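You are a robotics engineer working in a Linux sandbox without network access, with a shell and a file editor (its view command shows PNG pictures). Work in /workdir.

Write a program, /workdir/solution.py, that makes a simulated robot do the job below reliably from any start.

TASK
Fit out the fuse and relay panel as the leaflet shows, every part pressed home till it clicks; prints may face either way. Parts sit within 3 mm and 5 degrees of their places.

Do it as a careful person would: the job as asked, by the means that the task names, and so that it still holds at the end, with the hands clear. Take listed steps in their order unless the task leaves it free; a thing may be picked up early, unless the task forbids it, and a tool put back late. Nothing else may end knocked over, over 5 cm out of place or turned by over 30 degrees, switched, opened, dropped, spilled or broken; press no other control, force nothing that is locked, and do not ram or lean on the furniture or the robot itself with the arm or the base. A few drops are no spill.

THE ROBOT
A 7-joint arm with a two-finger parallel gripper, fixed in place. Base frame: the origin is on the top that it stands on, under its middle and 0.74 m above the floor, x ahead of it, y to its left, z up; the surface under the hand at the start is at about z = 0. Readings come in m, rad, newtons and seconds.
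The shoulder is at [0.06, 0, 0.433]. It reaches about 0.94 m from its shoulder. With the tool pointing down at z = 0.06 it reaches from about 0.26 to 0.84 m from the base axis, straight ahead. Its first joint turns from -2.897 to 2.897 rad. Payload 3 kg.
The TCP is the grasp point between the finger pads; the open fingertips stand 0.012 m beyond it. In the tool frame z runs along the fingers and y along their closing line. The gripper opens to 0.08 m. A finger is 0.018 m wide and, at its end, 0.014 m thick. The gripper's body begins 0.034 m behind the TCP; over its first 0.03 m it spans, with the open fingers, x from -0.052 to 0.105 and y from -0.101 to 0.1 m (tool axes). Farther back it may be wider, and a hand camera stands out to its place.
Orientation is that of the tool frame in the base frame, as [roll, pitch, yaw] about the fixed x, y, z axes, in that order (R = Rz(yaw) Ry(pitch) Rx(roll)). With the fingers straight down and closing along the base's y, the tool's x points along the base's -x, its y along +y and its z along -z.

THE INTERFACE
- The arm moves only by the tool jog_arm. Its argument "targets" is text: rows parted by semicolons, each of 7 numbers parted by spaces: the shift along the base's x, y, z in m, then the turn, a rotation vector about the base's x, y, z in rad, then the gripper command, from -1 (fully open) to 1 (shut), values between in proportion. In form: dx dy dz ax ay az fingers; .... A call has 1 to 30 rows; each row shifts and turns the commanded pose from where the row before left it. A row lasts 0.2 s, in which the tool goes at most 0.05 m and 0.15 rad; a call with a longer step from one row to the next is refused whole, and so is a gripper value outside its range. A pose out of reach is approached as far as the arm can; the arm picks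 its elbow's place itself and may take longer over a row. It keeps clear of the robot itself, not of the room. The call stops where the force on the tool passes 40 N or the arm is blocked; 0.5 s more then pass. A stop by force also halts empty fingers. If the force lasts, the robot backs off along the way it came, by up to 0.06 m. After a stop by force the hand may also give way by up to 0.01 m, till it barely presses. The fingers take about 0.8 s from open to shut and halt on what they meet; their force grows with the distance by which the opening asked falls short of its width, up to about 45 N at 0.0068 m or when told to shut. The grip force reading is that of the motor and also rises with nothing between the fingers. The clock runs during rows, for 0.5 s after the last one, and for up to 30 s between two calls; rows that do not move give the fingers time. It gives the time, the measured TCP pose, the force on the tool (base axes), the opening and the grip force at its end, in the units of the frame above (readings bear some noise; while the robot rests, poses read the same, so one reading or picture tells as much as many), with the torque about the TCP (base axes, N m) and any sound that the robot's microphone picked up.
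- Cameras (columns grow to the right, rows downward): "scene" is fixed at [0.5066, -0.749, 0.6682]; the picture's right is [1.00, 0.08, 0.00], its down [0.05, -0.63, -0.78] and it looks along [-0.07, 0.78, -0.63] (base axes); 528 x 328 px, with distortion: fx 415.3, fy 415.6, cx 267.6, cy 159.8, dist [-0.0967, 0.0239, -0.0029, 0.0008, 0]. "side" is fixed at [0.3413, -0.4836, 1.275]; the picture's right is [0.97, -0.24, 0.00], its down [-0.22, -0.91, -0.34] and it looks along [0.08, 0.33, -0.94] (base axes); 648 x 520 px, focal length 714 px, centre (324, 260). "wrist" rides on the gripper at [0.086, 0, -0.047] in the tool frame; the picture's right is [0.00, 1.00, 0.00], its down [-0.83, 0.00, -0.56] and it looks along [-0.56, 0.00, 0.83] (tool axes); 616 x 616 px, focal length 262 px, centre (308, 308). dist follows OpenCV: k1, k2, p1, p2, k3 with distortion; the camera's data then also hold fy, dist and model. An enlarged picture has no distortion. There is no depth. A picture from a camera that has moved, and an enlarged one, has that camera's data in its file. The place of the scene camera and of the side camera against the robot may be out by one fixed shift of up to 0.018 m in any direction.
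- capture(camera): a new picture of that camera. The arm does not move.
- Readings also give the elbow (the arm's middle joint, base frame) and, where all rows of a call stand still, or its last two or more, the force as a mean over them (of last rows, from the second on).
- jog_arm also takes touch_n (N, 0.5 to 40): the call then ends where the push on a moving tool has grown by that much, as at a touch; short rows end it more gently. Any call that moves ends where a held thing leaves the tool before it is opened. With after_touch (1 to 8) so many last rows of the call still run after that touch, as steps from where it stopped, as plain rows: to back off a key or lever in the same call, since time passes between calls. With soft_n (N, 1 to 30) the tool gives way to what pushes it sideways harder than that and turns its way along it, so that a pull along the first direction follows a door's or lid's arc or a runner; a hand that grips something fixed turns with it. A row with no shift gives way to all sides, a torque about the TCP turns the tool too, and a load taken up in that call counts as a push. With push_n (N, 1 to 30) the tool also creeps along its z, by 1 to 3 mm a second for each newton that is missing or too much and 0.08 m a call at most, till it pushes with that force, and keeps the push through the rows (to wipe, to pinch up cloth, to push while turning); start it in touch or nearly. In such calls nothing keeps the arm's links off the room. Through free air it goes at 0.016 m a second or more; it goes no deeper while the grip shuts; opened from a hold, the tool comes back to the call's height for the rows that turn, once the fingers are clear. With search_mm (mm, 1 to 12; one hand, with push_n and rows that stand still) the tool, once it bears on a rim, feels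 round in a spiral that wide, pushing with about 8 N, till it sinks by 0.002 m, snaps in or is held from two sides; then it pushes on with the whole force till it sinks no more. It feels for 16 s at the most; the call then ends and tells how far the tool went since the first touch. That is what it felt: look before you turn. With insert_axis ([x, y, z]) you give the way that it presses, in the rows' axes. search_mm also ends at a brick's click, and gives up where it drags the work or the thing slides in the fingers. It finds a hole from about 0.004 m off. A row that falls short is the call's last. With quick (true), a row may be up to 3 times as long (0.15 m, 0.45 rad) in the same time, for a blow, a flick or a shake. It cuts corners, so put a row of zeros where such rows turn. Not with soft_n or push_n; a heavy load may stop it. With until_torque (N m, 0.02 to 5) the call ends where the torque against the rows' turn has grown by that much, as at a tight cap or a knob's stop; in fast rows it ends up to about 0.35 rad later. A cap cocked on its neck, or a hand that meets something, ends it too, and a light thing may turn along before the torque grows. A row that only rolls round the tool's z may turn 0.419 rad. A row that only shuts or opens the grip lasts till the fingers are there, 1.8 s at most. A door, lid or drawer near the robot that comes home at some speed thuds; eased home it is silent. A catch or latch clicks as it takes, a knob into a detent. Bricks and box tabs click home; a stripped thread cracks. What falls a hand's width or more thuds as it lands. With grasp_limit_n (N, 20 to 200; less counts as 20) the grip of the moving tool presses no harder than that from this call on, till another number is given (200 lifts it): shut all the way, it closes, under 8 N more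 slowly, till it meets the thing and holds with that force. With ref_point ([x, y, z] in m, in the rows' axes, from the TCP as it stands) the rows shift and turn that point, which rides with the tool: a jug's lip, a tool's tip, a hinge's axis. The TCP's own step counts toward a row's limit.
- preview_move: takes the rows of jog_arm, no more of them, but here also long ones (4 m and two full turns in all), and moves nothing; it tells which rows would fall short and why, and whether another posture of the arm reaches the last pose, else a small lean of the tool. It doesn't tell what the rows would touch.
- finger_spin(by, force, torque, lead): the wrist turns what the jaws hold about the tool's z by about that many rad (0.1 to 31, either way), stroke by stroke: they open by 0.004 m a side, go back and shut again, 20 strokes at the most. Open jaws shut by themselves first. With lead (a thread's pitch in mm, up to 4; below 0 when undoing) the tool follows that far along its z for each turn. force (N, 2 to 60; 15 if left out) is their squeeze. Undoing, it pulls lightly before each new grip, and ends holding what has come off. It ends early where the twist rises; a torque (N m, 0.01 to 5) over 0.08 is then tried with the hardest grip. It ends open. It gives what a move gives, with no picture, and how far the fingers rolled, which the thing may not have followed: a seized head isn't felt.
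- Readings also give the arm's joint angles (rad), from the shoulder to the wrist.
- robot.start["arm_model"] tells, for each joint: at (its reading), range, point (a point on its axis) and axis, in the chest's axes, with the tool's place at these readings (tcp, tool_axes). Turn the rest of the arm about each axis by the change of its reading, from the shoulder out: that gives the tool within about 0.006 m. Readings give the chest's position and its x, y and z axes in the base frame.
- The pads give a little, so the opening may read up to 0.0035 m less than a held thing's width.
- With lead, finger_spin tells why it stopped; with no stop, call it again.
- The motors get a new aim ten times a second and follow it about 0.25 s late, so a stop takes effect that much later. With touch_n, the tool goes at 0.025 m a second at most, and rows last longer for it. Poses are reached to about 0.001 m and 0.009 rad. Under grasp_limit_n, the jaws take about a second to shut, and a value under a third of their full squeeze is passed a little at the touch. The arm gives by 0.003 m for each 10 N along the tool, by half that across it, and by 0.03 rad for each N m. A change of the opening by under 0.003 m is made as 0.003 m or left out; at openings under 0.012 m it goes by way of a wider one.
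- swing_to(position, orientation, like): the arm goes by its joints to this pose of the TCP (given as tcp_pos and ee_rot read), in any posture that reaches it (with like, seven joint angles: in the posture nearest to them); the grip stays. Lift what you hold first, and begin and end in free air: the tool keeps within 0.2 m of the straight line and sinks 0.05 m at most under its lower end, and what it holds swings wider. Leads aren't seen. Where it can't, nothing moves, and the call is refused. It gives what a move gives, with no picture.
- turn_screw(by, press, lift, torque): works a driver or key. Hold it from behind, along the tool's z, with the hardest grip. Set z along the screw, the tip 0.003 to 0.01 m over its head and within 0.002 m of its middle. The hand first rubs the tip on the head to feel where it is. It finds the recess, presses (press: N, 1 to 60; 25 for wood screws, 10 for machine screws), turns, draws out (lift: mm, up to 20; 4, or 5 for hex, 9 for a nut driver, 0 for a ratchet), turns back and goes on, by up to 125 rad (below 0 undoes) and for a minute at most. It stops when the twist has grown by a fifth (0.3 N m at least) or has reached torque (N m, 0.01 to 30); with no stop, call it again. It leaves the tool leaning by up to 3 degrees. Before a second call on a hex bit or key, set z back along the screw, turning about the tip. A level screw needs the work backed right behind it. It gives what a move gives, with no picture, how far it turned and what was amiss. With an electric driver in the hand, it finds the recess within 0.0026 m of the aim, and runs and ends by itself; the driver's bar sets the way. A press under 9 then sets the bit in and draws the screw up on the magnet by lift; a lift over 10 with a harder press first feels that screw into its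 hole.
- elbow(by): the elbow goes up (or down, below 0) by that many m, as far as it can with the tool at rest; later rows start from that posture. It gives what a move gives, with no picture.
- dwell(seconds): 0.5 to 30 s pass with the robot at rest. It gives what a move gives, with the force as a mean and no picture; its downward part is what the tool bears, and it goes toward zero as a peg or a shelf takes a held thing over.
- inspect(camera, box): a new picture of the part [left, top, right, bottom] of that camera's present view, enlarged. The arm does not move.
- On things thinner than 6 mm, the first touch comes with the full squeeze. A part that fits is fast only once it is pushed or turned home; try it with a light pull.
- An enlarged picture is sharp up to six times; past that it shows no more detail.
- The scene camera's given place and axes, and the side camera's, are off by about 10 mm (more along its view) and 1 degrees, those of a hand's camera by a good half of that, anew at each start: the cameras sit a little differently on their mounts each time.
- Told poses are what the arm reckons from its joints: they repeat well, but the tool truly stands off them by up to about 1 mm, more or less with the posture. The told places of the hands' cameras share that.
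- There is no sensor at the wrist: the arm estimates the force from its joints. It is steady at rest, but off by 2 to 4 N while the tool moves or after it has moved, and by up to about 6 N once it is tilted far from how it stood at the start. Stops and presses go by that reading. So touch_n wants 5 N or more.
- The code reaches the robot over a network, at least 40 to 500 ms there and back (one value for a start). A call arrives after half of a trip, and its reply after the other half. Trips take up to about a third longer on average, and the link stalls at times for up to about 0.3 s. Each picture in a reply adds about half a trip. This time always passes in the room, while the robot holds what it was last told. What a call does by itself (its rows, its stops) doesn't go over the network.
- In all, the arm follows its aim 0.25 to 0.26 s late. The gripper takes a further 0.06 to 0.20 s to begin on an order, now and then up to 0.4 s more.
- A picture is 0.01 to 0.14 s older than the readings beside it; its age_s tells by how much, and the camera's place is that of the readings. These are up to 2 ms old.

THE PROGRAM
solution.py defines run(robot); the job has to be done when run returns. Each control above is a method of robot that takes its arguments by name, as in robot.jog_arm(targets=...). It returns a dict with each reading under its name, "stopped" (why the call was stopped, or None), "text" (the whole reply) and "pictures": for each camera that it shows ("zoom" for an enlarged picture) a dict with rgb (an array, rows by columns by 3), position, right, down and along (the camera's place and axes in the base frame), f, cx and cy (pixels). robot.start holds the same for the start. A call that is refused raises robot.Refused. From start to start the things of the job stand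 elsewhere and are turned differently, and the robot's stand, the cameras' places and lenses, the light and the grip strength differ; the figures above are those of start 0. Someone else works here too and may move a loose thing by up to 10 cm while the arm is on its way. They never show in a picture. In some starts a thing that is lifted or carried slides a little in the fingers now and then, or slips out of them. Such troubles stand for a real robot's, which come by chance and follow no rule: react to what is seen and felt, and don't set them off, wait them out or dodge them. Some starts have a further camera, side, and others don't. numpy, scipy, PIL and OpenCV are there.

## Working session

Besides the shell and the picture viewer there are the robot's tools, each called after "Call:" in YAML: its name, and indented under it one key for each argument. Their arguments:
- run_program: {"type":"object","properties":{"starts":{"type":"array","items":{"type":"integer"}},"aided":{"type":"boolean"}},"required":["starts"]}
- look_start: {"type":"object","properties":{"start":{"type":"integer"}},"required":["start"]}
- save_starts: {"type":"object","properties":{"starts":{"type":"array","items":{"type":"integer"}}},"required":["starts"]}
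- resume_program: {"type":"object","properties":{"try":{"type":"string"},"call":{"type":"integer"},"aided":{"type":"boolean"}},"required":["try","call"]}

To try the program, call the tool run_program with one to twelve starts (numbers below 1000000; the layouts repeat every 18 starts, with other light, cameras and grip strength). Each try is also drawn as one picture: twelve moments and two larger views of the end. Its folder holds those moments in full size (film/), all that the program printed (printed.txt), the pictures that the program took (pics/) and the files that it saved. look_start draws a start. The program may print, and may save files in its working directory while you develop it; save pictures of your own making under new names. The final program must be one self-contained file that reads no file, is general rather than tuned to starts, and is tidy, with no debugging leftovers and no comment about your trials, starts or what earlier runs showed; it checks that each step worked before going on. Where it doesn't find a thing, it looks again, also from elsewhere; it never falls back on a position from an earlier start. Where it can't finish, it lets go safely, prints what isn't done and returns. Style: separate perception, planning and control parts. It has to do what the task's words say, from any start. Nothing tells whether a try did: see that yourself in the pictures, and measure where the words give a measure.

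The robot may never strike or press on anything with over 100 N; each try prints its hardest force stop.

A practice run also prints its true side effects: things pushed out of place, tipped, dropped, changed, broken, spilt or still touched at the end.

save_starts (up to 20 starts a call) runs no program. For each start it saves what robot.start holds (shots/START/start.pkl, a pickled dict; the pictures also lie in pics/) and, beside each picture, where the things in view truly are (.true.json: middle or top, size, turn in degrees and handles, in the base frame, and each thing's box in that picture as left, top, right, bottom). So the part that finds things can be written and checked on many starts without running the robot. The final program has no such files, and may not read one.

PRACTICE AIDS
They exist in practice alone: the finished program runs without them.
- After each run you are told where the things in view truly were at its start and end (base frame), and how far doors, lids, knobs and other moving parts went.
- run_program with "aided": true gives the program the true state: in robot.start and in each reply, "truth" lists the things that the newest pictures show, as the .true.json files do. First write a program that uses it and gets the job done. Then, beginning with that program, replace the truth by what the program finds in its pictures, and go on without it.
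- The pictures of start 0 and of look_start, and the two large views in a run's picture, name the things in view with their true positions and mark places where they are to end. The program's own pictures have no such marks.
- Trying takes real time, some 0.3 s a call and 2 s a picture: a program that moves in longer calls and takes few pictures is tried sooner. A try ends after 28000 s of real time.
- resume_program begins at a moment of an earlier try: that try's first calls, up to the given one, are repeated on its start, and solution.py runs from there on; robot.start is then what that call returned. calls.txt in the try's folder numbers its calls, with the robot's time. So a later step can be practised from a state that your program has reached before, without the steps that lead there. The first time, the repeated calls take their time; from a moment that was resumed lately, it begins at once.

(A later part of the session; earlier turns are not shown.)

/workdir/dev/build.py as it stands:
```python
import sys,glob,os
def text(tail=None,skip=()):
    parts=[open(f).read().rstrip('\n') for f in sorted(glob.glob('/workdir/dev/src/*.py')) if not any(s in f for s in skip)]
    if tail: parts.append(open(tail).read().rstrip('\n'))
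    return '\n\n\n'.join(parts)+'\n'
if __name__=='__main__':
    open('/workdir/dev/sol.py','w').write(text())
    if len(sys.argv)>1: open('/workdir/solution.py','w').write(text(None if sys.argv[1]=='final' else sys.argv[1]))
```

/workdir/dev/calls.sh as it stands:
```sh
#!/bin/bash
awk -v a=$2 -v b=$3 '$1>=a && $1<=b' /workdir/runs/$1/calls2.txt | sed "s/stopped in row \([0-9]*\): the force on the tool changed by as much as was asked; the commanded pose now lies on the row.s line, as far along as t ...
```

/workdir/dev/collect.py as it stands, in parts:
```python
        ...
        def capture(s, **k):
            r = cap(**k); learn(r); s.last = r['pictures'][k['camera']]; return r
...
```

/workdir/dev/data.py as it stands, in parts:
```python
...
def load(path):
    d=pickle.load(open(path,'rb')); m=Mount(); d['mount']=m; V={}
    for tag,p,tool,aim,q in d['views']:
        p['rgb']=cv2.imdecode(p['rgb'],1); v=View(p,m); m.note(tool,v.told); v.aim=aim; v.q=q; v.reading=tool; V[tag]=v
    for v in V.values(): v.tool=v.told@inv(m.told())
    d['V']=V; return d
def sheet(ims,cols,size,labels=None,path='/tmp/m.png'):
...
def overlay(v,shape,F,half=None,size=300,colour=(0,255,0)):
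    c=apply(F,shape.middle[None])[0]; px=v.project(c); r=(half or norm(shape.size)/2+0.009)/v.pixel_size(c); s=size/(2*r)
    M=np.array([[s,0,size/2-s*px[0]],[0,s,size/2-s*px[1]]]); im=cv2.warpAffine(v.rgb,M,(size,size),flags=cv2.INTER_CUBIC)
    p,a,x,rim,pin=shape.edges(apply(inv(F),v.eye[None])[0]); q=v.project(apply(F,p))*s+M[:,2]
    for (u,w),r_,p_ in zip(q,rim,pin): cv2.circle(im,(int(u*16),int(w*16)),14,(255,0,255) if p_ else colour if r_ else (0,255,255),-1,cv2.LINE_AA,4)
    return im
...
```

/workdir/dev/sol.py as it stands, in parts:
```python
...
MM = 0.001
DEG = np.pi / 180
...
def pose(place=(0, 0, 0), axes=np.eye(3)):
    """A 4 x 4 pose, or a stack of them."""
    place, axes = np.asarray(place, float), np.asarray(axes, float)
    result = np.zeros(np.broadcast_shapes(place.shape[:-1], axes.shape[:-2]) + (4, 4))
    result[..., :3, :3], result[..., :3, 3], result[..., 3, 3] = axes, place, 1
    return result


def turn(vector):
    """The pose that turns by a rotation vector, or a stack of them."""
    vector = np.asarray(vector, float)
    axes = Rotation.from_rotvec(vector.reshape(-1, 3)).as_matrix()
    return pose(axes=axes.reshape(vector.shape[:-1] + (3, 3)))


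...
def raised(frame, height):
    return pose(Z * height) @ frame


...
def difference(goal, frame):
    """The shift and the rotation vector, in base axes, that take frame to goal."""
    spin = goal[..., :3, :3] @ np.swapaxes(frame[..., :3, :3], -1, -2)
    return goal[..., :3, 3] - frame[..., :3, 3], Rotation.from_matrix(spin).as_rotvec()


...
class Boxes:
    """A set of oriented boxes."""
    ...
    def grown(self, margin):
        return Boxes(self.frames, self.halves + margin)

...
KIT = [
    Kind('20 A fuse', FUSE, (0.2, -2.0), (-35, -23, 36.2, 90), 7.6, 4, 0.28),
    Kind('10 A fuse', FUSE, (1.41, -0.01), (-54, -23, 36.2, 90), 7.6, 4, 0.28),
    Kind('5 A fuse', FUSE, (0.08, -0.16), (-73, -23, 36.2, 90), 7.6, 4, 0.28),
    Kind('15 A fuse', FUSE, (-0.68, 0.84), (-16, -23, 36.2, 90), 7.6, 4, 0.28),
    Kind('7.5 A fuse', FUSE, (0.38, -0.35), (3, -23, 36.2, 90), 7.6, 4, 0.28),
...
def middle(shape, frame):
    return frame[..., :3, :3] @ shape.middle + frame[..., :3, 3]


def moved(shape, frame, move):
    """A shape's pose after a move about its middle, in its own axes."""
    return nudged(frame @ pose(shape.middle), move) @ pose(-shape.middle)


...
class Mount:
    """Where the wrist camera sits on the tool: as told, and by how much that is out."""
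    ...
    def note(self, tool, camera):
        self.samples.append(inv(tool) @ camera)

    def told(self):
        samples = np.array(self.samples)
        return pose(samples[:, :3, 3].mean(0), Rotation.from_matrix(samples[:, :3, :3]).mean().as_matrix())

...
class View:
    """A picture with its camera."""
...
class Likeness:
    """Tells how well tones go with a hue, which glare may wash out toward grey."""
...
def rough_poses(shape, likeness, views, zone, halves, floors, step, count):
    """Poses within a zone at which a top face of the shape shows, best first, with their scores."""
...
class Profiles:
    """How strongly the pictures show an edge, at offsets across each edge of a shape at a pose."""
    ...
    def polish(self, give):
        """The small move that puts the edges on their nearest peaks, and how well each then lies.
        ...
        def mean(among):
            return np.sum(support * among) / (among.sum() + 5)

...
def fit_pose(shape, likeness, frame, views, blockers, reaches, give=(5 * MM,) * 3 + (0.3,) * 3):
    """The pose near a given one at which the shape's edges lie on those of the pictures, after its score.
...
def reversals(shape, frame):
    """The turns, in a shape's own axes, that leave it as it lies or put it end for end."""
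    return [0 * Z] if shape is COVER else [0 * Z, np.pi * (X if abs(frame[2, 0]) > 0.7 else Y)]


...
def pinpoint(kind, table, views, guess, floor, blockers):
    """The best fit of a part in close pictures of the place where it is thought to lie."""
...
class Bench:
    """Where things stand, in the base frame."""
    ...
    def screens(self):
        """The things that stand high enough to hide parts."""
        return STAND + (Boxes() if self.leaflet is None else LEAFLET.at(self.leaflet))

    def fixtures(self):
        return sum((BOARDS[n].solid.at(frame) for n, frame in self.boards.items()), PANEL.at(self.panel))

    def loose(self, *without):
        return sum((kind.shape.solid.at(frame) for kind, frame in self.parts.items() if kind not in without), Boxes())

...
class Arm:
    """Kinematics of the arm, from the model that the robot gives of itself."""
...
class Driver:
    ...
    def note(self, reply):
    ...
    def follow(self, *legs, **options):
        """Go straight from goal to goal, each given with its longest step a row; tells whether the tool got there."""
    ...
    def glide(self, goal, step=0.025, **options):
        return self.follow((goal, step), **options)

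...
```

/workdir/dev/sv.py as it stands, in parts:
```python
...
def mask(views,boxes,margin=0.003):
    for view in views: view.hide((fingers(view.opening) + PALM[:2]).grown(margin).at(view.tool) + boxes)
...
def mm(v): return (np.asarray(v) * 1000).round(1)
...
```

View /tmp/m.png

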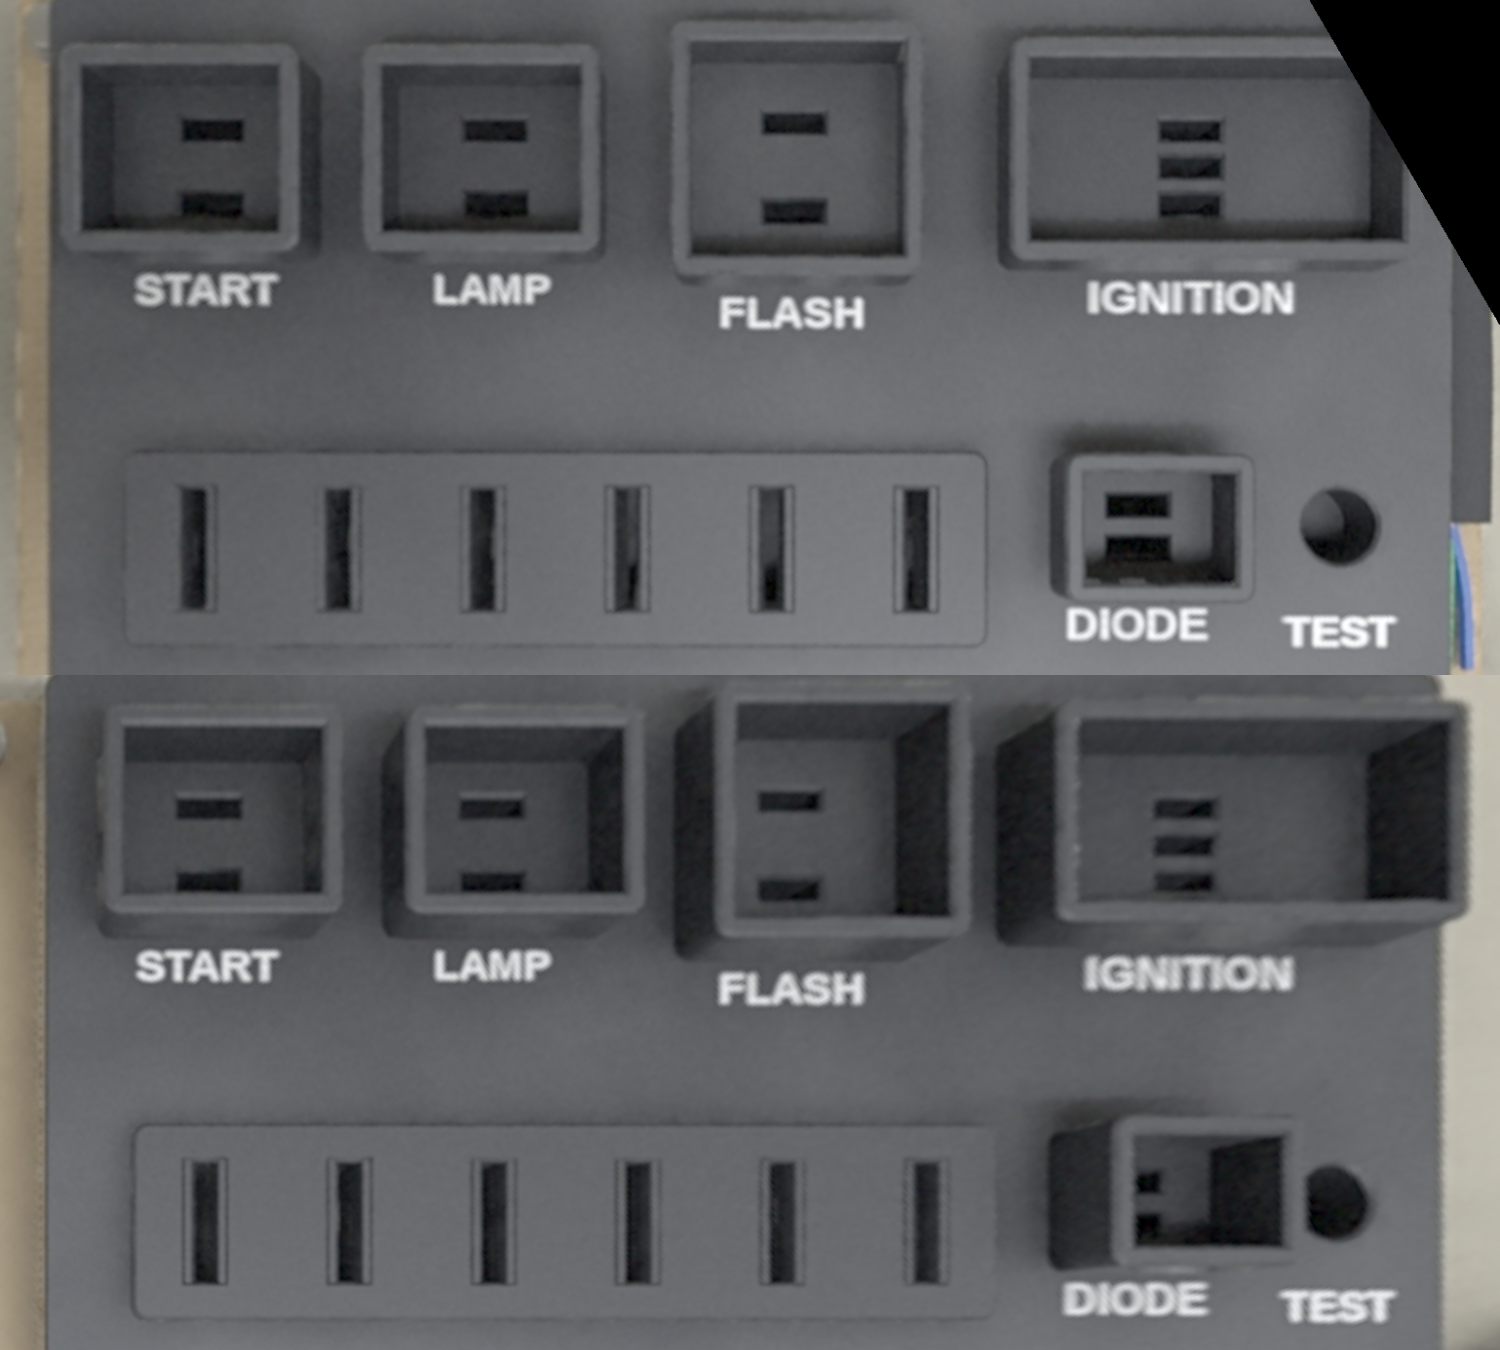

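```bash
cd /workdir; for r in 019_start12 019_start8 019_start0; do echo $r; grep "'touch_n': 16" runs/$r/calls2.txt | awk '$1>455' | sed "s/stopped in row \([0-9]*\): the force on the tool changed[^\"]*/STOP \1/; s/'stops so far[^']*'//; s/{'targets': '.* x/x/; s/', 'touch_n': 16}//; s/jog_arm//; s/ w .* \[/ [/" | cut -c1-130; done
```

```text
019_start12
473 749.0  x21 [0.3074, -0.3787, 0.0515] [3.138, -0.716, 1.576] F [-2.0, 1.5, 13.6] []
525 836.3  x17 [0.3637, -0.3285, 0.0647] [3.14, 0.801, 0.002] F [-4.4, -0.5, 2.1] [, "STOP 16"]
527 840.0  x11 [0.3637, -0.3278, 0.0602] [3.138, 0.803, 0.002] F [-3.8, -1.0, 9.5] []
579 926.9  x17 [0.3641, -0.3664, 0.0827] [3.138, 0.803, -0.004] F [-4.4, -0.5, 3.3] [, "STOP 16"]
581 930.6  x11 [0.3642, -0.3661, 0.0779] [3.141, 0.806, 0.009] F [-0.9, -0.5, 10.1] []
633 1016.0  x17 [0.3584, -0.4085, 0.0652] [-3.142, 0.661, -1.569] F [-1.1, -1.1, 3.2] [, "STOP 16"]
635 1019.5  x11 [0.3592, -0.4069, 0.0653] [-3.136, 0.668, -1.566] F [-1.6, -0.5, 3.6] [, "STOP 9"]
637 1022.8  x11 [0.3586, -0.4085, 0.0653] [3.135, 0.665, -1.571] F [-2.1, 0.0, 2.8] [, "STOP 9"]
639 1026.2  x11 [0.358, -0.4081, 0.0651] [-3.14, 0.661, -1.567] F [-1.9, -1.2, 2.8] [, "STOP 9"]
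641 1029.8  x11 [0.3589, -0.408, 0.0653] [-3.138, 0.667, -1.565] F [-2.0, -1.5, 2.5] [, "STOP 10"]
643 1033.0  x11 [0.3593, -0.4056, 0.066] [3.136, 0.674, -1.568] F [-0.8, -0.2, 2.6] [, "STOP 9"]
645 1036.3  x11 [0.359, -0.4103, 0.0662] [3.14, 0.661, -1.574] F [-1.9, -0.1, 2.8] [, "STOP 9"]
676 1087.1  x17 [0.3586, -0.408, 0.0604] [-3.142, 0.662, -1.567] F [-1.9, 2.6, 9.7] []
726 1170.6  x17 [0.3547, -0.4595, 0.0735] [-3.133, 0.7, -3.136] F [-0.4, 1.0, 2.1] [, "STOP 16"]
728 1174.5  x11 [0.3552, -0.4597, 0.0734] [-3.14, 0.7, -3.14] F [-1.1, -0.1, 1.2] [, "STOP 10"]
730 1178.3  x11 [0.3536, -0.4601, 0.0739] [3.138, 0.698, 3.14] F [0.1, 0.7, 1.8] [, "STOP 11"]
732 1182.1  x11 [0.3543, -0.4588, 0.0665] [3.138, 0.698, 3.14] F [0.0, -0.3, 1.1] []
786 1274.3  x17 [0.3021, -0.4526, 0.0737] [3.142, 0.81, -3.138] F [-2.1, -0.1, 1.4] [, "STOP 16"]
788 1278.0  x11 [0.3038, -0.4526, 0.0753] [-3.138, 0.801, -3.135] F [-0.7, 0.0, 1.1] [, "STOP 10"]
790 1281.7  x11 [0.301, -0.4524, 0.0691] [3.138, 0.806, 3.133] F [0.3, 0.3, 7.0] []
842 1369.3  x16 [0.3074, -0.4842, 0.0514] [3.135, 0.668, -2.096] F [-1.4, 1.6, 6.0] [, "STOP 16"]
019_start8
510 904.2  x17 [0.3035, -0.3268, 0.0661] [3.138, 0.667, 3.138] F [-0.2, 0.0, 2.8] [, "STOP 16"]
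512 908.3  x11 [0.3043, -0.3281, 0.0616] [-3.138, 0.668, -3.135] F [-1.1, 2.2, 10.6] []
577 1028.8  x17 [0.3082, -0.362, 0.0605] [-3.142, 0.7, 1.573] F [-2.3, 1.4, 9.9] []
682 1208.7  x17 [0.3064, -0.4056, 0.0814] [3.141, 0.801, -3.142] F [0.2, 0.0, 2.1] [, "STOP 17"]
738 1312.9  x17 [0.3045, -0.4593, 0.0735] [3.141, 0.665, -3.138] F [0.5, 0.5, 0.3] [, "STOP 16"]
740 1317.0  x11 [0.3058, -0.4583, 0.066] [-3.138, 0.653, -3.136] F [-0.5, 0.4, 1.8] []
792 1409.3  x17 [0.2519, -0.4519, 0.0738] [-3.141, 0.799, 3.14] F [-1.5, 0.8, 1.1] [, "STOP 17"]
794 1413.6  x11 [0.2525, -0.451, 0.0738] [3.14, 0.806, -3.136] F [-0.5, -0.2, 1.7] [, "STOP 11"]
796 1417.8  x11 [0.2517, -0.452, 0.0737] [-3.14, 0.808, -3.138] F [-2.1, 1.4, 1.5] [, "STOP 11"]
798 1421.8  x11 [0.2508, -0.4508, 0.0749] [3.138, 0.803, 3.142] F [0.4, -0.4, 1.1] [, "STOP 10"]
800 1425.9  x11 [0.2523, -0.4519, 0.0692] [-3.141, 0.799, -3.138] F [-0.6, 0.8, 5.6] []
855 1522.9  x16 [0.2581, -0.4835, 0.0501] [3.14, 0.665, -2.092] F [0.5, 6.8, 12.2] []
019_start0
463 924.4  x17 [0.4891, 0.0248, 0.0646] [3.141, 0.667, 0.785] F [-0.2, -0.4, 1.4] [, "STOP 16"]
513 1028.0  x17 [0.5168, -0.0019, 0.0777] [-3.138, 0.808, 0.785] F [0.6, -1.1, 11.4] []
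560 1123.0  x17 [0.5129, -0.0058, 0.0687] [3.136, -0.177, 2.358] F [-0.4, -3.3, 1.6] [, "STOP 15"]
562 1127.5  x11 [0.5131, -0.0063, 0.065] [-3.14, -0.19, 2.356] F [0.3, -1.5, 2.0] [, "STOP 11"]
617 1241.6  x17 [0.5099, -0.0034, 0.0609] [3.142, 0.806, 2.354] F [1.9, -2.6, 9.7] []
668 1348.0  x17 [0.542, -0.0353, 0.0604] [3.142, 0.665, -0.784] F [-0.6, -3.4, 7.7] []
720 1457.9  x17 [0.5751, -0.0741, 0.0724] [3.138, 0.754, -2.362] F [-1.3, -3.5, 0.4] [, "STOP 17"]
842 1672.2  x17 [0.5329, -0.1062, 0.0685] [3.134, 0.806, -2.36] F [-0.4, -3.2, 7.7] []
873 1738.3  x16 [0.5594, -0.1247, 0.05] [-3.141, 0.665, -1.307] F [-3.2, -1.1, 8.4] []
```

```bash
cd /workdir; grep -n "^63[0-3]" runs/019_start12/calls.txt | cut -c1-200; sed -n 630,634p runs/019_start12/calls.txt | cut -c1-160; cat > dev/exp_map.py <<'EOF'
class D(Driver):
    def __init__(s, robot):
        s.robot = robot; s.command = 1.0; s.clicks = 0; s.note(robot.start if 'tcp_pos' in robot.start else robot.dwell(seconds=0.5)); s.aim = s.tool
def run(robot):
    d = D(robot)
    tool = raised(d.tool, -0.04)
    print(tool[:3, 3], d.opening)
    def peck(dx, dy, yaw=0, tilt=0):
        c = tool[:3, 3] - Z * 0.02
        aim = pose(c + [dx * MM, dy * MM, 0]) @ turn(Z * yaw * DEG + tool[:3, 1] * tilt * DEG) @ pose(-c) @ tool
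        d.follow((raised(d.aim, max(0, aim[2, 3] + 8 * MM - d.aim[2, 3])), 4 * MM), (raised(aim, 8 * MM), 5 * MM), (raised(aim, 1.5 * MM), 1.5 * MM))
        s, r = difference(d.tool, tool)
        print(dx, dy, yaw, tilt, 'at', (s / MM).round(1), (r / DEG).round(1), d.force, d.opening, d.reply['stopped'] or '')
    for dx, dy in itertools.product((0, -0.7, 0.7), repeat=2): peck(dx, dy)
    for yaw in (-2, -1, 1, 2): peck(0, 0, yaw)
    for tilt in (-3, -1.5, 1.5, 3): peck(0, 0, 0, tilt)
    for dx, dy in ((0, 1.4), (0, -1.4), (1.4, 0), (-1.4, 0)): peck(dx, dy)
    d.glide(raised(tool, 0.04))
EOF
python3 dev/build.py dev/exp_map.py
```

```text
630:630 1010.5 s inspect
631:631 1012.1 s jog_arm
632:632 1012.1 s inspect
633:633 1016.0 s jog_arm
630 1010.5 s inspect
631 1012.1 s jog_arm
632 1012.1 s inspect
633 1016.0 s jog_arm
634 1017.0 s jog_arm
```

Call:
resume_program:
  try: "019_start12"
  call: 631
  aided: true

```text
start 12: the program ran to its end; ended at 1060 s after 22 calls; force stops 1, the hardest at 40 N; side effects: fp flasher is still touched; picture: runs/021_start12/film.png
truly, at the start (base frame, m): five amp fuse middle [0.198, -0.29, 0.002], turned 30.0 degrees; ten amp fuse middle [0.47, -0.134, 0.002], turned 54.0 degrees; twenty amp fuse middle [0.416, -0.357, 0.002], turned 177.0 degrees; fifteen amp fuse middle [0.2, -0.202, 0.002], turned -78.0 degrees; seven and a half amp fuse middle [0.41, -0.097, 0.002], turned -78.0 degrees; thirty amp fuse middle [0.439, -0.268, 0.002], turned -117.0 degrees; starter relay middle [0.363, -0.685, 0.018], turned 81.0 degrees; lamp relay middle [0.27, -0.541, 0.01], turned 66.0 degrees; flasher unit middle [0.17, -0.386, 0.013], turned -59.0 degrees; ignition unit middle [0.225, -0.417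, 0.011], turned 77.0 degrees; diode block middle [0.44, -0.654, 0.007], turned 27.0 degrees; test port bung middle [0.165, -0.706, 0.009], turned 41.0 degrees; fuse cover middle [0.31, -0.04, 0.015], turned -134.0 degrees; freeze spray can middle [0.66, 0.1, 0.103], turned -82.0 degrees; fuse parts board middle [0.3, -0.16, 0.009], turned -90.0 degrees; leaflet middle [0.601, -0.412, 0.133], turned -95.0 degrees
truly, at the end (base frame, m): five amp fuse middle [0.308, -0.327, 0.039], turned -90.0 degrees; ten amp fuse middle [0.308, -0.346, 0.04], turned 90.0 degrees; twenty amp fuse middle [0.307, -0.365, 0.04], turned -90.0 degrees; fifteen amp fuse middle [0.308, -0.384, 0.039], turned -90.0 degrees; seven and a half amp fuse middle [0.308, -0.403, 0.039], turned -90.0 degrees; thirty amp fuse middle [0.308, -0.422, 0.039], turned -90.0 degrees; starter relay middle [0.358, -0.328, 0.044], turned -90.0 degrees; lamp relay middle [0.358, -0.366, 0.044], turned -89.0 degrees; flasher unit middle [0.359, -0.406, 0.09], turned -90.0 degrees; ignition unit middle [0.225, -0.417, 0.011], turned 77.0 degrees; diode block middle [0.44, -0.654, 0.007], turned 27.0 degrees; test port bung middle [0.165, -0.706, 0.009], turned 41.0 degrees; fuse cover middle [0.307, -0.374, 0.044], turned 90.0 degrees; leaflet middle [0.601, -0.412, 0.133], turned -95.0 degrees; relay parts board middle [0.309, -0.657, 0.01], turned -105.0 degrees; fuse parts board middle [0.3, -0.16, 0.009], turned -90.0 degrees
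[ 0.3585 -0.4083  0.0614] 0.0255
0 0 0 0 at [-0.2  0.3  0.9] [-0.   0.1  0.1] [-0.6 -1.   1.7] 0.0255 
0 -0.7 0 0 at [ 0.3 -0.1  3.8] [-0.1 -0.   0.1] [-3.6  2.5 12.2] 0.0255 
0 0.7 0 0 at [0.2 1.2 0.6] [-0.   0.1  0.1] [-0.9 -0.8  2. ] 0.0255 
-0.7 0 0 0 at [-0.6  0.3  3.4] [ 0.1  0.3 -0. ] [-3.   2.3 11.5] 0.0255 
-0.7 -0.7 0 0 at [-0.5  0.   3.7] [-0.1  0.   0. ] [-3.7  3.2 11.9] 0.0255 
-0.7 0.7 0 0 at [-0.5  1.2  0.4] [-0.   0.1  0.1] [-1.5 -0.9  2.2] 0.0255 
0.7 0 0 0 at [0.7 0.4 3.7] [ 0.1 -0.1  0.1] [-4.1  2.2 11.6] 0.0255 
0.7 -0.7 0 0 at [ 0.8 -0.1  3.9] [-0.1 -0.   0. ] [-3.7  4.5 14.9] 0.0255 
0.7 0.7 0 0 at [0.7 0.4 3.7] [ 0.  -0.   0.1] [-5.   2.2 14.2] 0.0255 
0 0 -2 0 at [0.2 0.4 3.7] [ 0.1 -0.2 -1.9] [-3.6  5.3 15. ] 0.0255 
0 0 -1 0 at [-0.1  0.4  3.4] [-0.1 -0.1 -0.9] [-4.3  5.4 15.9] 0.0255 
0 0 1 0 at [0.  0.4 3.3] [-0.1  0.2  0.9] [-4.2  4.3 15.6] 0.0255 
0 0 2 0 at [0.  0.6 3.4] [ 0.1 -0.1  2.1] [-4.2  4.3 15.2] 0.0255 
0 0 0 -3 at [ 0.3 -1.   4.3] [ 3.1 -0.   0.3] [-4.8  5.4 18.3] 0.0255 
0 0 0 -1.5 at [ 0.3 -0.2 -0.3] [ 1.8 -0.2  0.2] [-0.7 -0.7  1.9] 0.0255 
0 0 0 1.5 at [0.8 0.3 3.9] [-0.9 -0.1  0.3] [-3.5  2.7 14.1] 0.0255 
0 0 0 3 at [0.2 1.2 3. ] [-2.9 -0.   0. ] [-2.9  2.9 11.6] 0.0255 
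0 1.4 0 0 at [0.2 1.4 3.5] [ 0.6 -0.1  0.1] [-3.4  2.1 13.8] 0.0255 
0 -1.4 0 0 at [ 0.2 -1.9  4.8] [ 0.1 -0.   0.1] [-5.4  4.7 17.1] 0.0255 
1.4 0 0 0 at [ 0.7 -0.1  3.9] [ 0.1  0.1 -0.1] [-5.7  2.7 14.3] 0.0255 
-1.4 0 0 0 at [-0.5  0.   3.4] [ 0.1 -0.   0.1] [-3.8  3.9 15.4] 0.0255
```

```bash
cd /workdir; cat runs/021*/printed.txt
```

```text
[ 0.3585 -0.4083  0.0614] 0.0255
0 0 0 0 at [-0.2  0.3  0.9] [-0.   0.1  0.1] [-0.6 -1.   1.7] 0.0255 
0 -0.7 0 0 at [ 0.3 -0.1  3.8] [-0.1 -0.   0.1] [-3.6  2.5 12.2] 0.0255 
0 0.7 0 0 at [0.2 1.2 0.6] [-0.   0.1  0.1] [-0.9 -0.8  2. ] 0.0255 
-0.7 0 0 0 at [-0.6  0.3  3.4] [ 0.1  0.3 -0. ] [-3.   2.3 11.5] 0.0255 
-0.7 -0.7 0 0 at [-0.5  0.   3.7] [-0.1  0.   0. ] [-3.7  3.2 11.9] 0.0255 
-0.7 0.7 0 0 at [-0.5  1.2  0.4] [-0.   0.1  0.1] [-1.5 -0.9  2.2] 0.0255 
0.7 0 0 0 at [0.7 0.4 3.7] [ 0.1 -0.1  0.1] [-4.1  2.2 11.6] 0.0255 
0.7 -0.7 0 0 at [ 0.8 -0.1  3.9] [-0.1 -0.   0. ] [-3.7  4.5 14.9] 0.0255 
0.7 0.7 0 0 at [0.7 0.4 3.7] [ 0.  -0.   0.1] [-5.   2.2 14.2] 0.0255 
0 0 -2 0 at [0.2 0.4 3.7] [ 0.1 -0.2 -1.9] [-3.6  5.3 15. ] 0.0255 
0 0 -1 0 at [-0.1  0.4  3.4] [-0.1 -0.1 -0.9] [-4.3  5.4 15.9] 0.0255 
0 0 1 0 at [0.  0.4 3.3] [-0.1  0.2  0.9] [-4.2  4.3 15.6] 0.0255 
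0 0 2 0 at [0.  0.6 3.4] [ 0.1 -0.1  2.1] [-4.2  4.3 15.2] 0.0255 
0 0 0 -3 at [ 0.3 -1.   4.3] [ 3.1 -0.   0.3] [-4.8  5.4 18.3] 0.0255 
0 0 0 -1.5 at [ 0.3 -0.2 -0.3] [ 1.8 -0.2  0.2] [-0.7 -0.7  1.9] 0.0255 
0 0 0 1.5 at [0.8 0.3 3.9] [-0.9 -0.1  0.3] [-3.5  2.7 14.1] 0.0255 
0 0 0 3 at [0.2 1.2 3. ] [-2.9 -0.   0. ] [-2.9  2.9 11.6] 0.0255 
0 1.4 0 0 at [0.2 1.4 3.5] [ 0.6 -0.1  0.1] [-3.4  2.1 13.8] 0.0255 
0 -1.4 0 0 at [ 0.2 -1.9  4.8] [ 0.1 -0.   0.1] [-5.4  4.7 17.1] 0.0255 
1.4 0 0 0 at [ 0.7 -0.1  3.9] [ 0.1  0.1 -0.1] [-5.7  2.7 14.3] 0.0255 
-1.4 0 0 0 at [-0.5  0.   3.4] [ 0.1 -0.   0.1] [-3.8  3.9 15.4] 0.0255 
```

```bash
cd /workdir; cat > dev/exp_map.py <<'EOF'
class D(Driver):
    def __init__(s, robot):
        s.robot = robot; s.command = 1.0; s.clicks = 0; s.note(robot.start if 'tcp_pos' in robot.start else robot.dwell(seconds=0.5)); s.aim = s.tool
def run(robot):
    d = D(robot)
    tool = raised(d.tool, -0.04)
    def show(tag):
        s, r = difference(d.tool, tool)
        extra = [l for l in d.reply['text'].splitlines() if l.split(':')[0] not in ('t', 'tcp_pos', 'ee_rot', 'ft_force', 'ft_torque', 'grip_width', 'finger_force', 'joint angles', 'elbow', 'chest position', 'chest axes', 'stops so far', 'mean force') and not l.startswith('joints allow')]
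        print(tag, d.reply['t'], 'at', (s / MM).round(1), (r / DEG).round(1), d.force, d.opening, extra)
    def peck(dx, dy):
        aim = pose([dx * MM, dy * MM, 0]) @ tool
        d.follow((raised(d.aim, max(0, aim[2, 3] + 8 * MM - d.aim[2, 3])), 4 * MM), (raised(aim, 8 * MM), 5 * MM), (raised(aim, 2.8 * MM), 1.5 * MM))
        show((dx, dy))
    for dx, dy, n in ((0, -0.7, 8), (0.9, 0, 8), (0, -1.2, 12), (1, 1.8, 12), (-1, -1, 6), (0, 0.8, 8)):
        peck(dx, dy)
        d.note(robot.jog_arm(targets='0 0 0 0 0 0 1', push_n=n, search_mm=2, insert_axis=[0, 0, -1]))
        d.aim = d.tool
        show('  search %d' % n)
    d.glide(raised(tool, 0.04))
    print([t for t in robot.capture(camera='wrist')['truth'] if 'flash' in t['name']])
EOF
python3 dev/build.py dev/exp_map.py
```

```text
(no output)
```

Call:
resume_program:
  try: "019_start12"
  call: 631
  aided: true

```text
start 12: the program ran to its end; ended at 1073 s after 14 calls; force stops 0; side effects: fp flasher is still touched; picture: runs/022_start12/film.png
truly, at the start (base frame, m): five amp fuse middle [0.198, -0.29, 0.002], turned 30.0 degrees; ten amp fuse middle [0.47, -0.134, 0.002], turned 54.0 degrees; twenty amp fuse middle [0.416, -0.357, 0.002], turned 177.0 degrees; fifteen amp fuse middle [0.2, -0.202, 0.002], turned -78.0 degrees; seven and a half amp fuse middle [0.41, -0.097, 0.002], turned -78.0 degrees; thirty amp fuse middle [0.439, -0.268, 0.002], turned -117.0 degrees; starter relay middle [0.363, -0.685, 0.018], turned 81.0 degrees; lamp relay middle [0.27, -0.541, 0.01], turned 66.0 degrees; flasher unit middle [0.17, -0.386, 0.013], turned -59.0 degrees; ignition unit middle [0.225, -0.417, 0.011], turned 77.0 degrees; diode block middle [0.44, -0.654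, 0.007], turned 27.0 degrees; test port bung middle [0.165, -0.706, 0.009], turned 41.0 degrees; fuse cover middle [0.31, -0.04, 0.015], turned -134.0 degrees; freeze spray can middle [0.66, 0.1, 0.103], turned -82.0 degrees; fuse parts board middle [0.3, -0.16, 0.009], turned -90.0 degrees; leaflet middle [0.601, -0.412, 0.133], turned -95.0 degrees
truly, at the end (base frame, m): five amp fuse middle [0.308, -0.327, 0.039], turned -90.0 degrees; ten amp fuse middle [0.308, -0.346, 0.04], turned 90.0 degrees; twenty amp fuse middle [0.307, -0.365, 0.04], turned -90.0 degrees; fifteen amp fuse middle [0.308, -0.384, 0.039], turned -90.0 degrees; seven and a half amp fuse middle [0.308, -0.403, 0.039], turned -90.0 degrees; thirty amp fuse middle [0.308, -0.422, 0.039], turned -90.0 degrees; starter relay middle [0.358, -0.328, 0.044], turned -90.0 degrees; lamp relay middle [0.358, -0.366, 0.044], turned -89.0 degrees; flasher unit middle [0.358, -0.407, 0.092], turned -90.0 degrees; ignition unit middle [0.225, -0.417, 0.011], turned 77.0 degrees; diode block middle [0.44, -0.654, 0.007], turned 27.0 degrees; test port bung middle [0.165, -0.706, 0.009], turned 41.0 degrees; fuse cover middle [0.307, -0.374, 0.044], turned 90.0 degrees; leaflet middle [0.601, -0.412, 0.133], turned -95.0 degrees; relay parts board middle [0.309, -0.657, 0.01], turned -105.0 degrees; fuse parts board middle [0.3, -0.16, 0.009], turned -90.0 degrees
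(0, -0.7) 1015.0 at [ 0.2 -0.2  3.9] [-0.1  0.   0.1] [-2.3  1.2  8.9] 0.0255 []
  search 8 1028.0 at [ 0.4  1.2 -0.9] [ 0.3  0.4 -0.4] [-2.7 -1.5  2.3] 0.0255 ['the tool went since the first touch: [0.0003, 0.0013, -0.0046]', 'stopped in row 1: it sank and bears again, or is held from two sides; the commanded pose is now the measured one']
(0.9, 0) 1030.2 at [ 0.7 -0.2  3.8] [ 0.1  0.  -0.1] [-2.3  0.5  5.1] 0.0255 []
  search 8 1038.7 at [ 0.4  0.6 -0.9] [ 0.2  0.2 -0.1] [-1.6 -0.3  3.1] 0.0255 ['the tool went since the first touch: [-0.0002, 0.0008, -0.0046]', 'stopped in row 1: it sank and bears again, or is held from two sides; the commanded pose is now the measured one']
(0, -1.2) 1040.9 at [ 0.3 -1.2  4.9] [0.1 0.1 0.1] [-2.3  1.7  9.3] 0.0255 []
  search 12 1046.4 at [-0.7  1.3 -1. ] [ 0.5  0.1 -0.4] [-0.5 -1.3  3.1] 0.0255 ['the tool went since the first touch: [-0.0009, 0.0025, -0.0059]', 'stopped in row 1: it sank and bears again, or is held from two sides; the commanded pose is now the measured one']
(1, 1.8) 1048.5 at [0.7 1.3 3.7] [-0.2 -0.   0.1] [-1.7 -0.7  5.8] 0.0255 []
  search 12 1056.5 at [-0.7  1.1 -1. ] [-0.2  0.1 -0.5] [-0.4 -1.2  3.3] 0.0255 ['the tool went since the first touch: [-0.0013, -0.0002, -0.0046]', 'stopped in row 1: it sank and bears again, or is held from two sides; the commanded pose is now the measured one']
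(-1, -1) 1058.7 at [-1.2 -0.2  3.9] [-0.2  0.1 -0.1] [-0.7  0.9  4.9] 0.0255 []
  search 6 1062.9 at [-1.5  0.6  3.9] [-0.4 -0.5 -0.4] [ 0.3 -1.6  3. ] 0.0255 ['the tool went since the first touch: [-0.0002, 0.0006, 0.0001]', 'stopped in row 1: it sank and bears again, or is held from two sides; the commanded pose is now the measured one']
(0, 0.8) 1064.8 at [0.1 1.7 3.7] [-0.  -0.   0.3] [-2.3 -0.5  5.6] 0.0255 []
  search 8 1071.7 at [ 0.5  0.4 -0.8] [-0.3  0.  -0.2] [-2.   0.   2.3] 0.0255 ['the tool went since the first touch: [0.0004, -0.0009, -0.0046]', 'stopped in row 1: it sank and bears again, or is held from two sides; the commanded pose is now the measured one']
[{'name': 'flasher unit', 'centre': [0.358, -0.406, 0.092], 'size': [0.026, 0.026, 0.043], 'yaw': -90.0, 'tilt': 0, 'foot_top_z': [0.071, 0.114]}]
```

```bash
cd /workdir; ls runs/019_start12/pics | head -8 | tr '\n' ' '; ls runs/019_start12/pics | wc -l; cat runs/019_start12/pics/$(ls runs/019_start12/pics | grep zoom.json | head -1); echo; grep -c inspect runs/019_start12/calls.txt; ls runs/019_start12/pics | grep -c zoom.png; ls runs/019_start12/pics | grep -c true
```

```text
000_scene.json 000_scene.png 000_side.json 000_side.png 000_wrist.json 000_wrist.png 003_zoom.json 003_zoom.png 372
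{"position": [0.3463, -0.4021, 0.4298], "right": [-0.0012, 1.0, 0.0006], "down": [0.9563, 0.0009, 0.2923], "along": [0.2923, 0.0009, -0.9563], "f": 714.2, "cx": 310.7, "cy": 531.5, "age_s": 0.049}
177
177
0
```

```bash
cd /workdir; cat >> dev/sv.py <<'EOF'
import json
def run_views(run,calls,mount):
    ins=[int(l.split()[0]) for l in open(f'/workdir/runs/{run}/calls.txt') if l.split()[-1]=='inspect']
    pics=sorted(glob.glob(f'/workdir/runs/{run}/pics/*_zoom.png'),key=lambda p:int(os.path.basename(p).split('_')[0]))
    out=[]
    for c in calls:
        p=pics[ins.index(c)]; j=json.load(open(p[:-3]+'json')); j['rgb']=cv2.imread(p)[...,::-1].copy(); v=View(j,mount); v.tool=v.told@inv(mount.told()); v.opening=0.03; out.append(v)
    return out
def run_state(run,n):
    p=[q for q in sorted(glob.glob(f'/workdir/runs/{run}/state_*.pkl'),key=lambda q:int(q.split('_')[-1][:-4])) if int(q.split('_')[-1][:-4])<=n][-1]; d=pickle.load(open(p,'rb')); K={k.name:k for k in KIT}
    b=Bench(d['panel']); b.table=d['table']; b.leaflet=d['leaflet']; b.boards=d['boards']; b.parts={K[k]:f for k,f in d['parts'].items()}; b.fitted=[K[k] for k in d['fitted']]
    m=Mount(); m.samples=[d['told']]; m.error=d['error']; return b,m,Arm(d['start']),d['joints']
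def inspects(run,n,count=3):
    return [c for c in (int(l.split()[0]) for l in open(f'/workdir/runs/{run}/calls.txt') if l.split()[-1]=='inspect') if c<=n][-count:]
KK={k.name.split()[0]:k for k in KIT}
EOF
cat > /tmp/a.py <<'EOF'
import sys; sys.path.insert(0,'/workdir/dev')
from sv import *
ims=[]
for run,n,k in (('019_start12',254,KK['5']),('019_start0',548,KK['lamp'])):
    b,m,arm,q=run_state(run,n); V=run_views(run,inspects(run,n),m); mask(V,Boxes()); F=b.parts[k]
    ims+=[overlay(v,k.shape,F,half=0.04,size=330) for v in V]
    lk=Likeness(k.hue,b.table); step=np.clip(k.shape.size.max() / 25, 0.7 * MM, 2 * MM)
    for reach in (0.012,0.02):
        r=rough_poses(k.shape,lk,V,pose(middle(k.shape,F)),[reach]*2,b.panel[2,3]+np.array([0,0.008]),step,2)
        print([(round(s,2),mm(middle(k.shape,f)-middle(k.shape,F)),f[2,:3].round(1)) for s,f in r[:4]])
    s,G=pinpoint(k,b.table,V,F,b.panel[2,3],Boxes()); print(s,G[2,:3]); ims.append(overlay(V[2],k.shape,G,half=0.04,size=330))
sheet(ims,4,330)
EOF
OMP_NUM_THREADS=1 python3 /tmp/a.py
```

```text
[(np.float32(1.02), array([-3.8,  0. , -9.5]), array([0., 1., 0.])), (np.float32(0.6), array([-7.6, -3.8, -9.5]), array([0., 1., 0.])), (np.float32(0.49), array([ 1.5,  0.8, -5.8]), array([ 0.,  0., -1.])), (np.float32(0.35), array([-9.9,  9.9, -5.8]), array([ 0.,  0., -1.]))]
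[(np.float32(1.02), array([-3.8,  0. , -9.5]), array([0., 1., 0.])), (np.float32(0.6), array([-7.6, -3.8, -9.5]), array([0., 1., 0.])), (np.float32(0.49), array([ 1.5,  0.8, -5.8]), array([ 0.,  0., -1.])), (np.float32(0.35), array([-9.9,  9.9, -5.8]), array([ 0.,  0., -1.]))]
0.5940412739114489 [-0.009  1.     0.027]
[(np.float32(1.24), array([-2.2,  0. ,  0.4]), array([-1.,  0.,  0.])), (np.float32(0.97), array([-1.1,  2.2, -1.6]), array([0., 1., 0.])), (np.float32(0.95), array([-2.2,  0. ,  2.4]), array([ 0.,  0., -1.])), (np.float32(0.82), array([-1.1,  4.5, -1.6]), array([0., 1., 0.]))]
[(np.float32(1.24), array([-2.2,  0. ,  0.4]), array([-1.,  0.,  0.])), (np.float32(0.97), array([-1.1,  2.2, -1.6]), array([0., 1., 0.])), (np.float32(0.95), array([-2.2,  0. ,  2.4]), array([ 0.,  0., -1.])), (np.float32(0.82), array([-1.1,  4.5, -1.6]), array([0., 1., 0.]))]
0.34450719750685466 [-1.    -0.019 -0.008]
```

View /tmp/m.png

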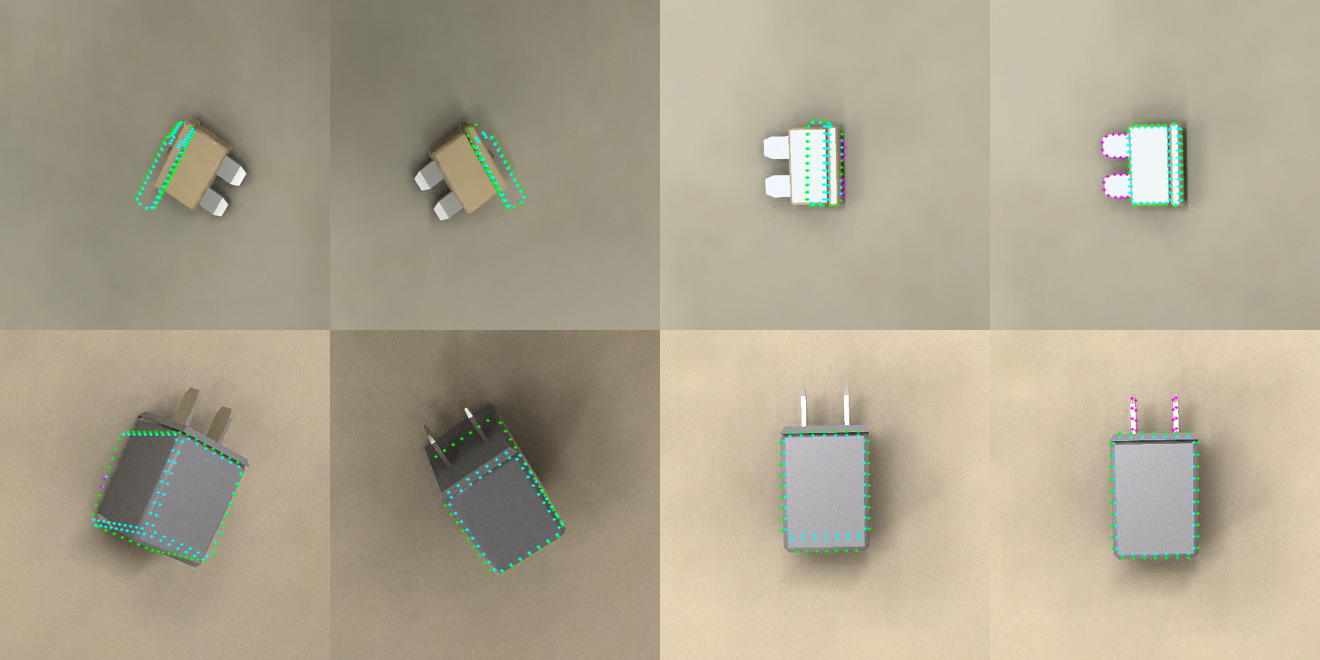

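```bash
cd /workdir; cat > /tmp/a.py <<'EOF'
import sys; sys.path.insert(0,'/workdir/dev')
from sv import *
ims=[]
for run,n,k in (('019_start12',233,KK['5']),('019_start0',529,KK['lamp']),('019_start0',498,KK['lamp']),('019_start0',228,KK['5'])):
    b,m,arm,q=run_state(run,n); V=run_views(run,inspects(run,n),m); mask(V,Boxes()); F=b.parts[k]
    lk=Likeness(k.hue,b.table); bl=(b.fixtures()+b.loose(k)+b.screens()).grown(-MM)
    for spin in reversals(k.shape,F):
        s,G=fit_pose(k.shape,lk,moved(k.shape,F,[0,0,0,*spin]),V,bl,(4*MM,2*MM,1.2*MM,1.2*MM))
        P=Profiles(k.shape,lk,G,V,bl,1.2*MM); _,sup=P.polish((5*MM,)*3+(0.3,)*3)
        print(n,round(s,2),G[2,:3].round(2),[(int(a.sum()),round(float(sup[a].mean()),2) if a.any() else 0) for a in (P.rim&~P.pin,~P.rim&~P.pin,P.pin)])
        if n in (233,529): ims+=[overlay(v,k.shape,G,half=0.035,size=260) for v in V]
sheet(ims,6,260)
EOF
OMP_NUM_THREADS=1 python3 /tmp/a.py
```

```text
233 0.4 [ 0.01  0.01 -1.  ] [(66, 0.3), (208, 0.14), (46, 0.23)]
233 0.47 [-0.02  0.    1.  ] [(96, 0.47), (180, 0.14), (0, 0)]
529 0.53 [ 0.01 -0.01 -1.  ] [(92, 0.5), (156, 0.14), (44, 0.1)]
529 0.49 [-0.01 -0.01  1.  ] [(92, 0.51), (156, 0.14), (0, 0)]
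498 0.43 [ 0.02  1.   -0.02] [(131, 0.21), (194, 0.08), (42, 0.47)]
498 0.24 [ 0.01  1.   -0.07] [(132, 0.22), (201, 0.08), (40, 0.07)]
228 0.62 [-0.01  1.    0.04] [(97, 0.35), (242, 0.13), (60, 0.5)]
228 0.35 [ 0.01  0.99 -0.13] [(96, 0.32), (239, 0.1), (58, 0.07)]
```

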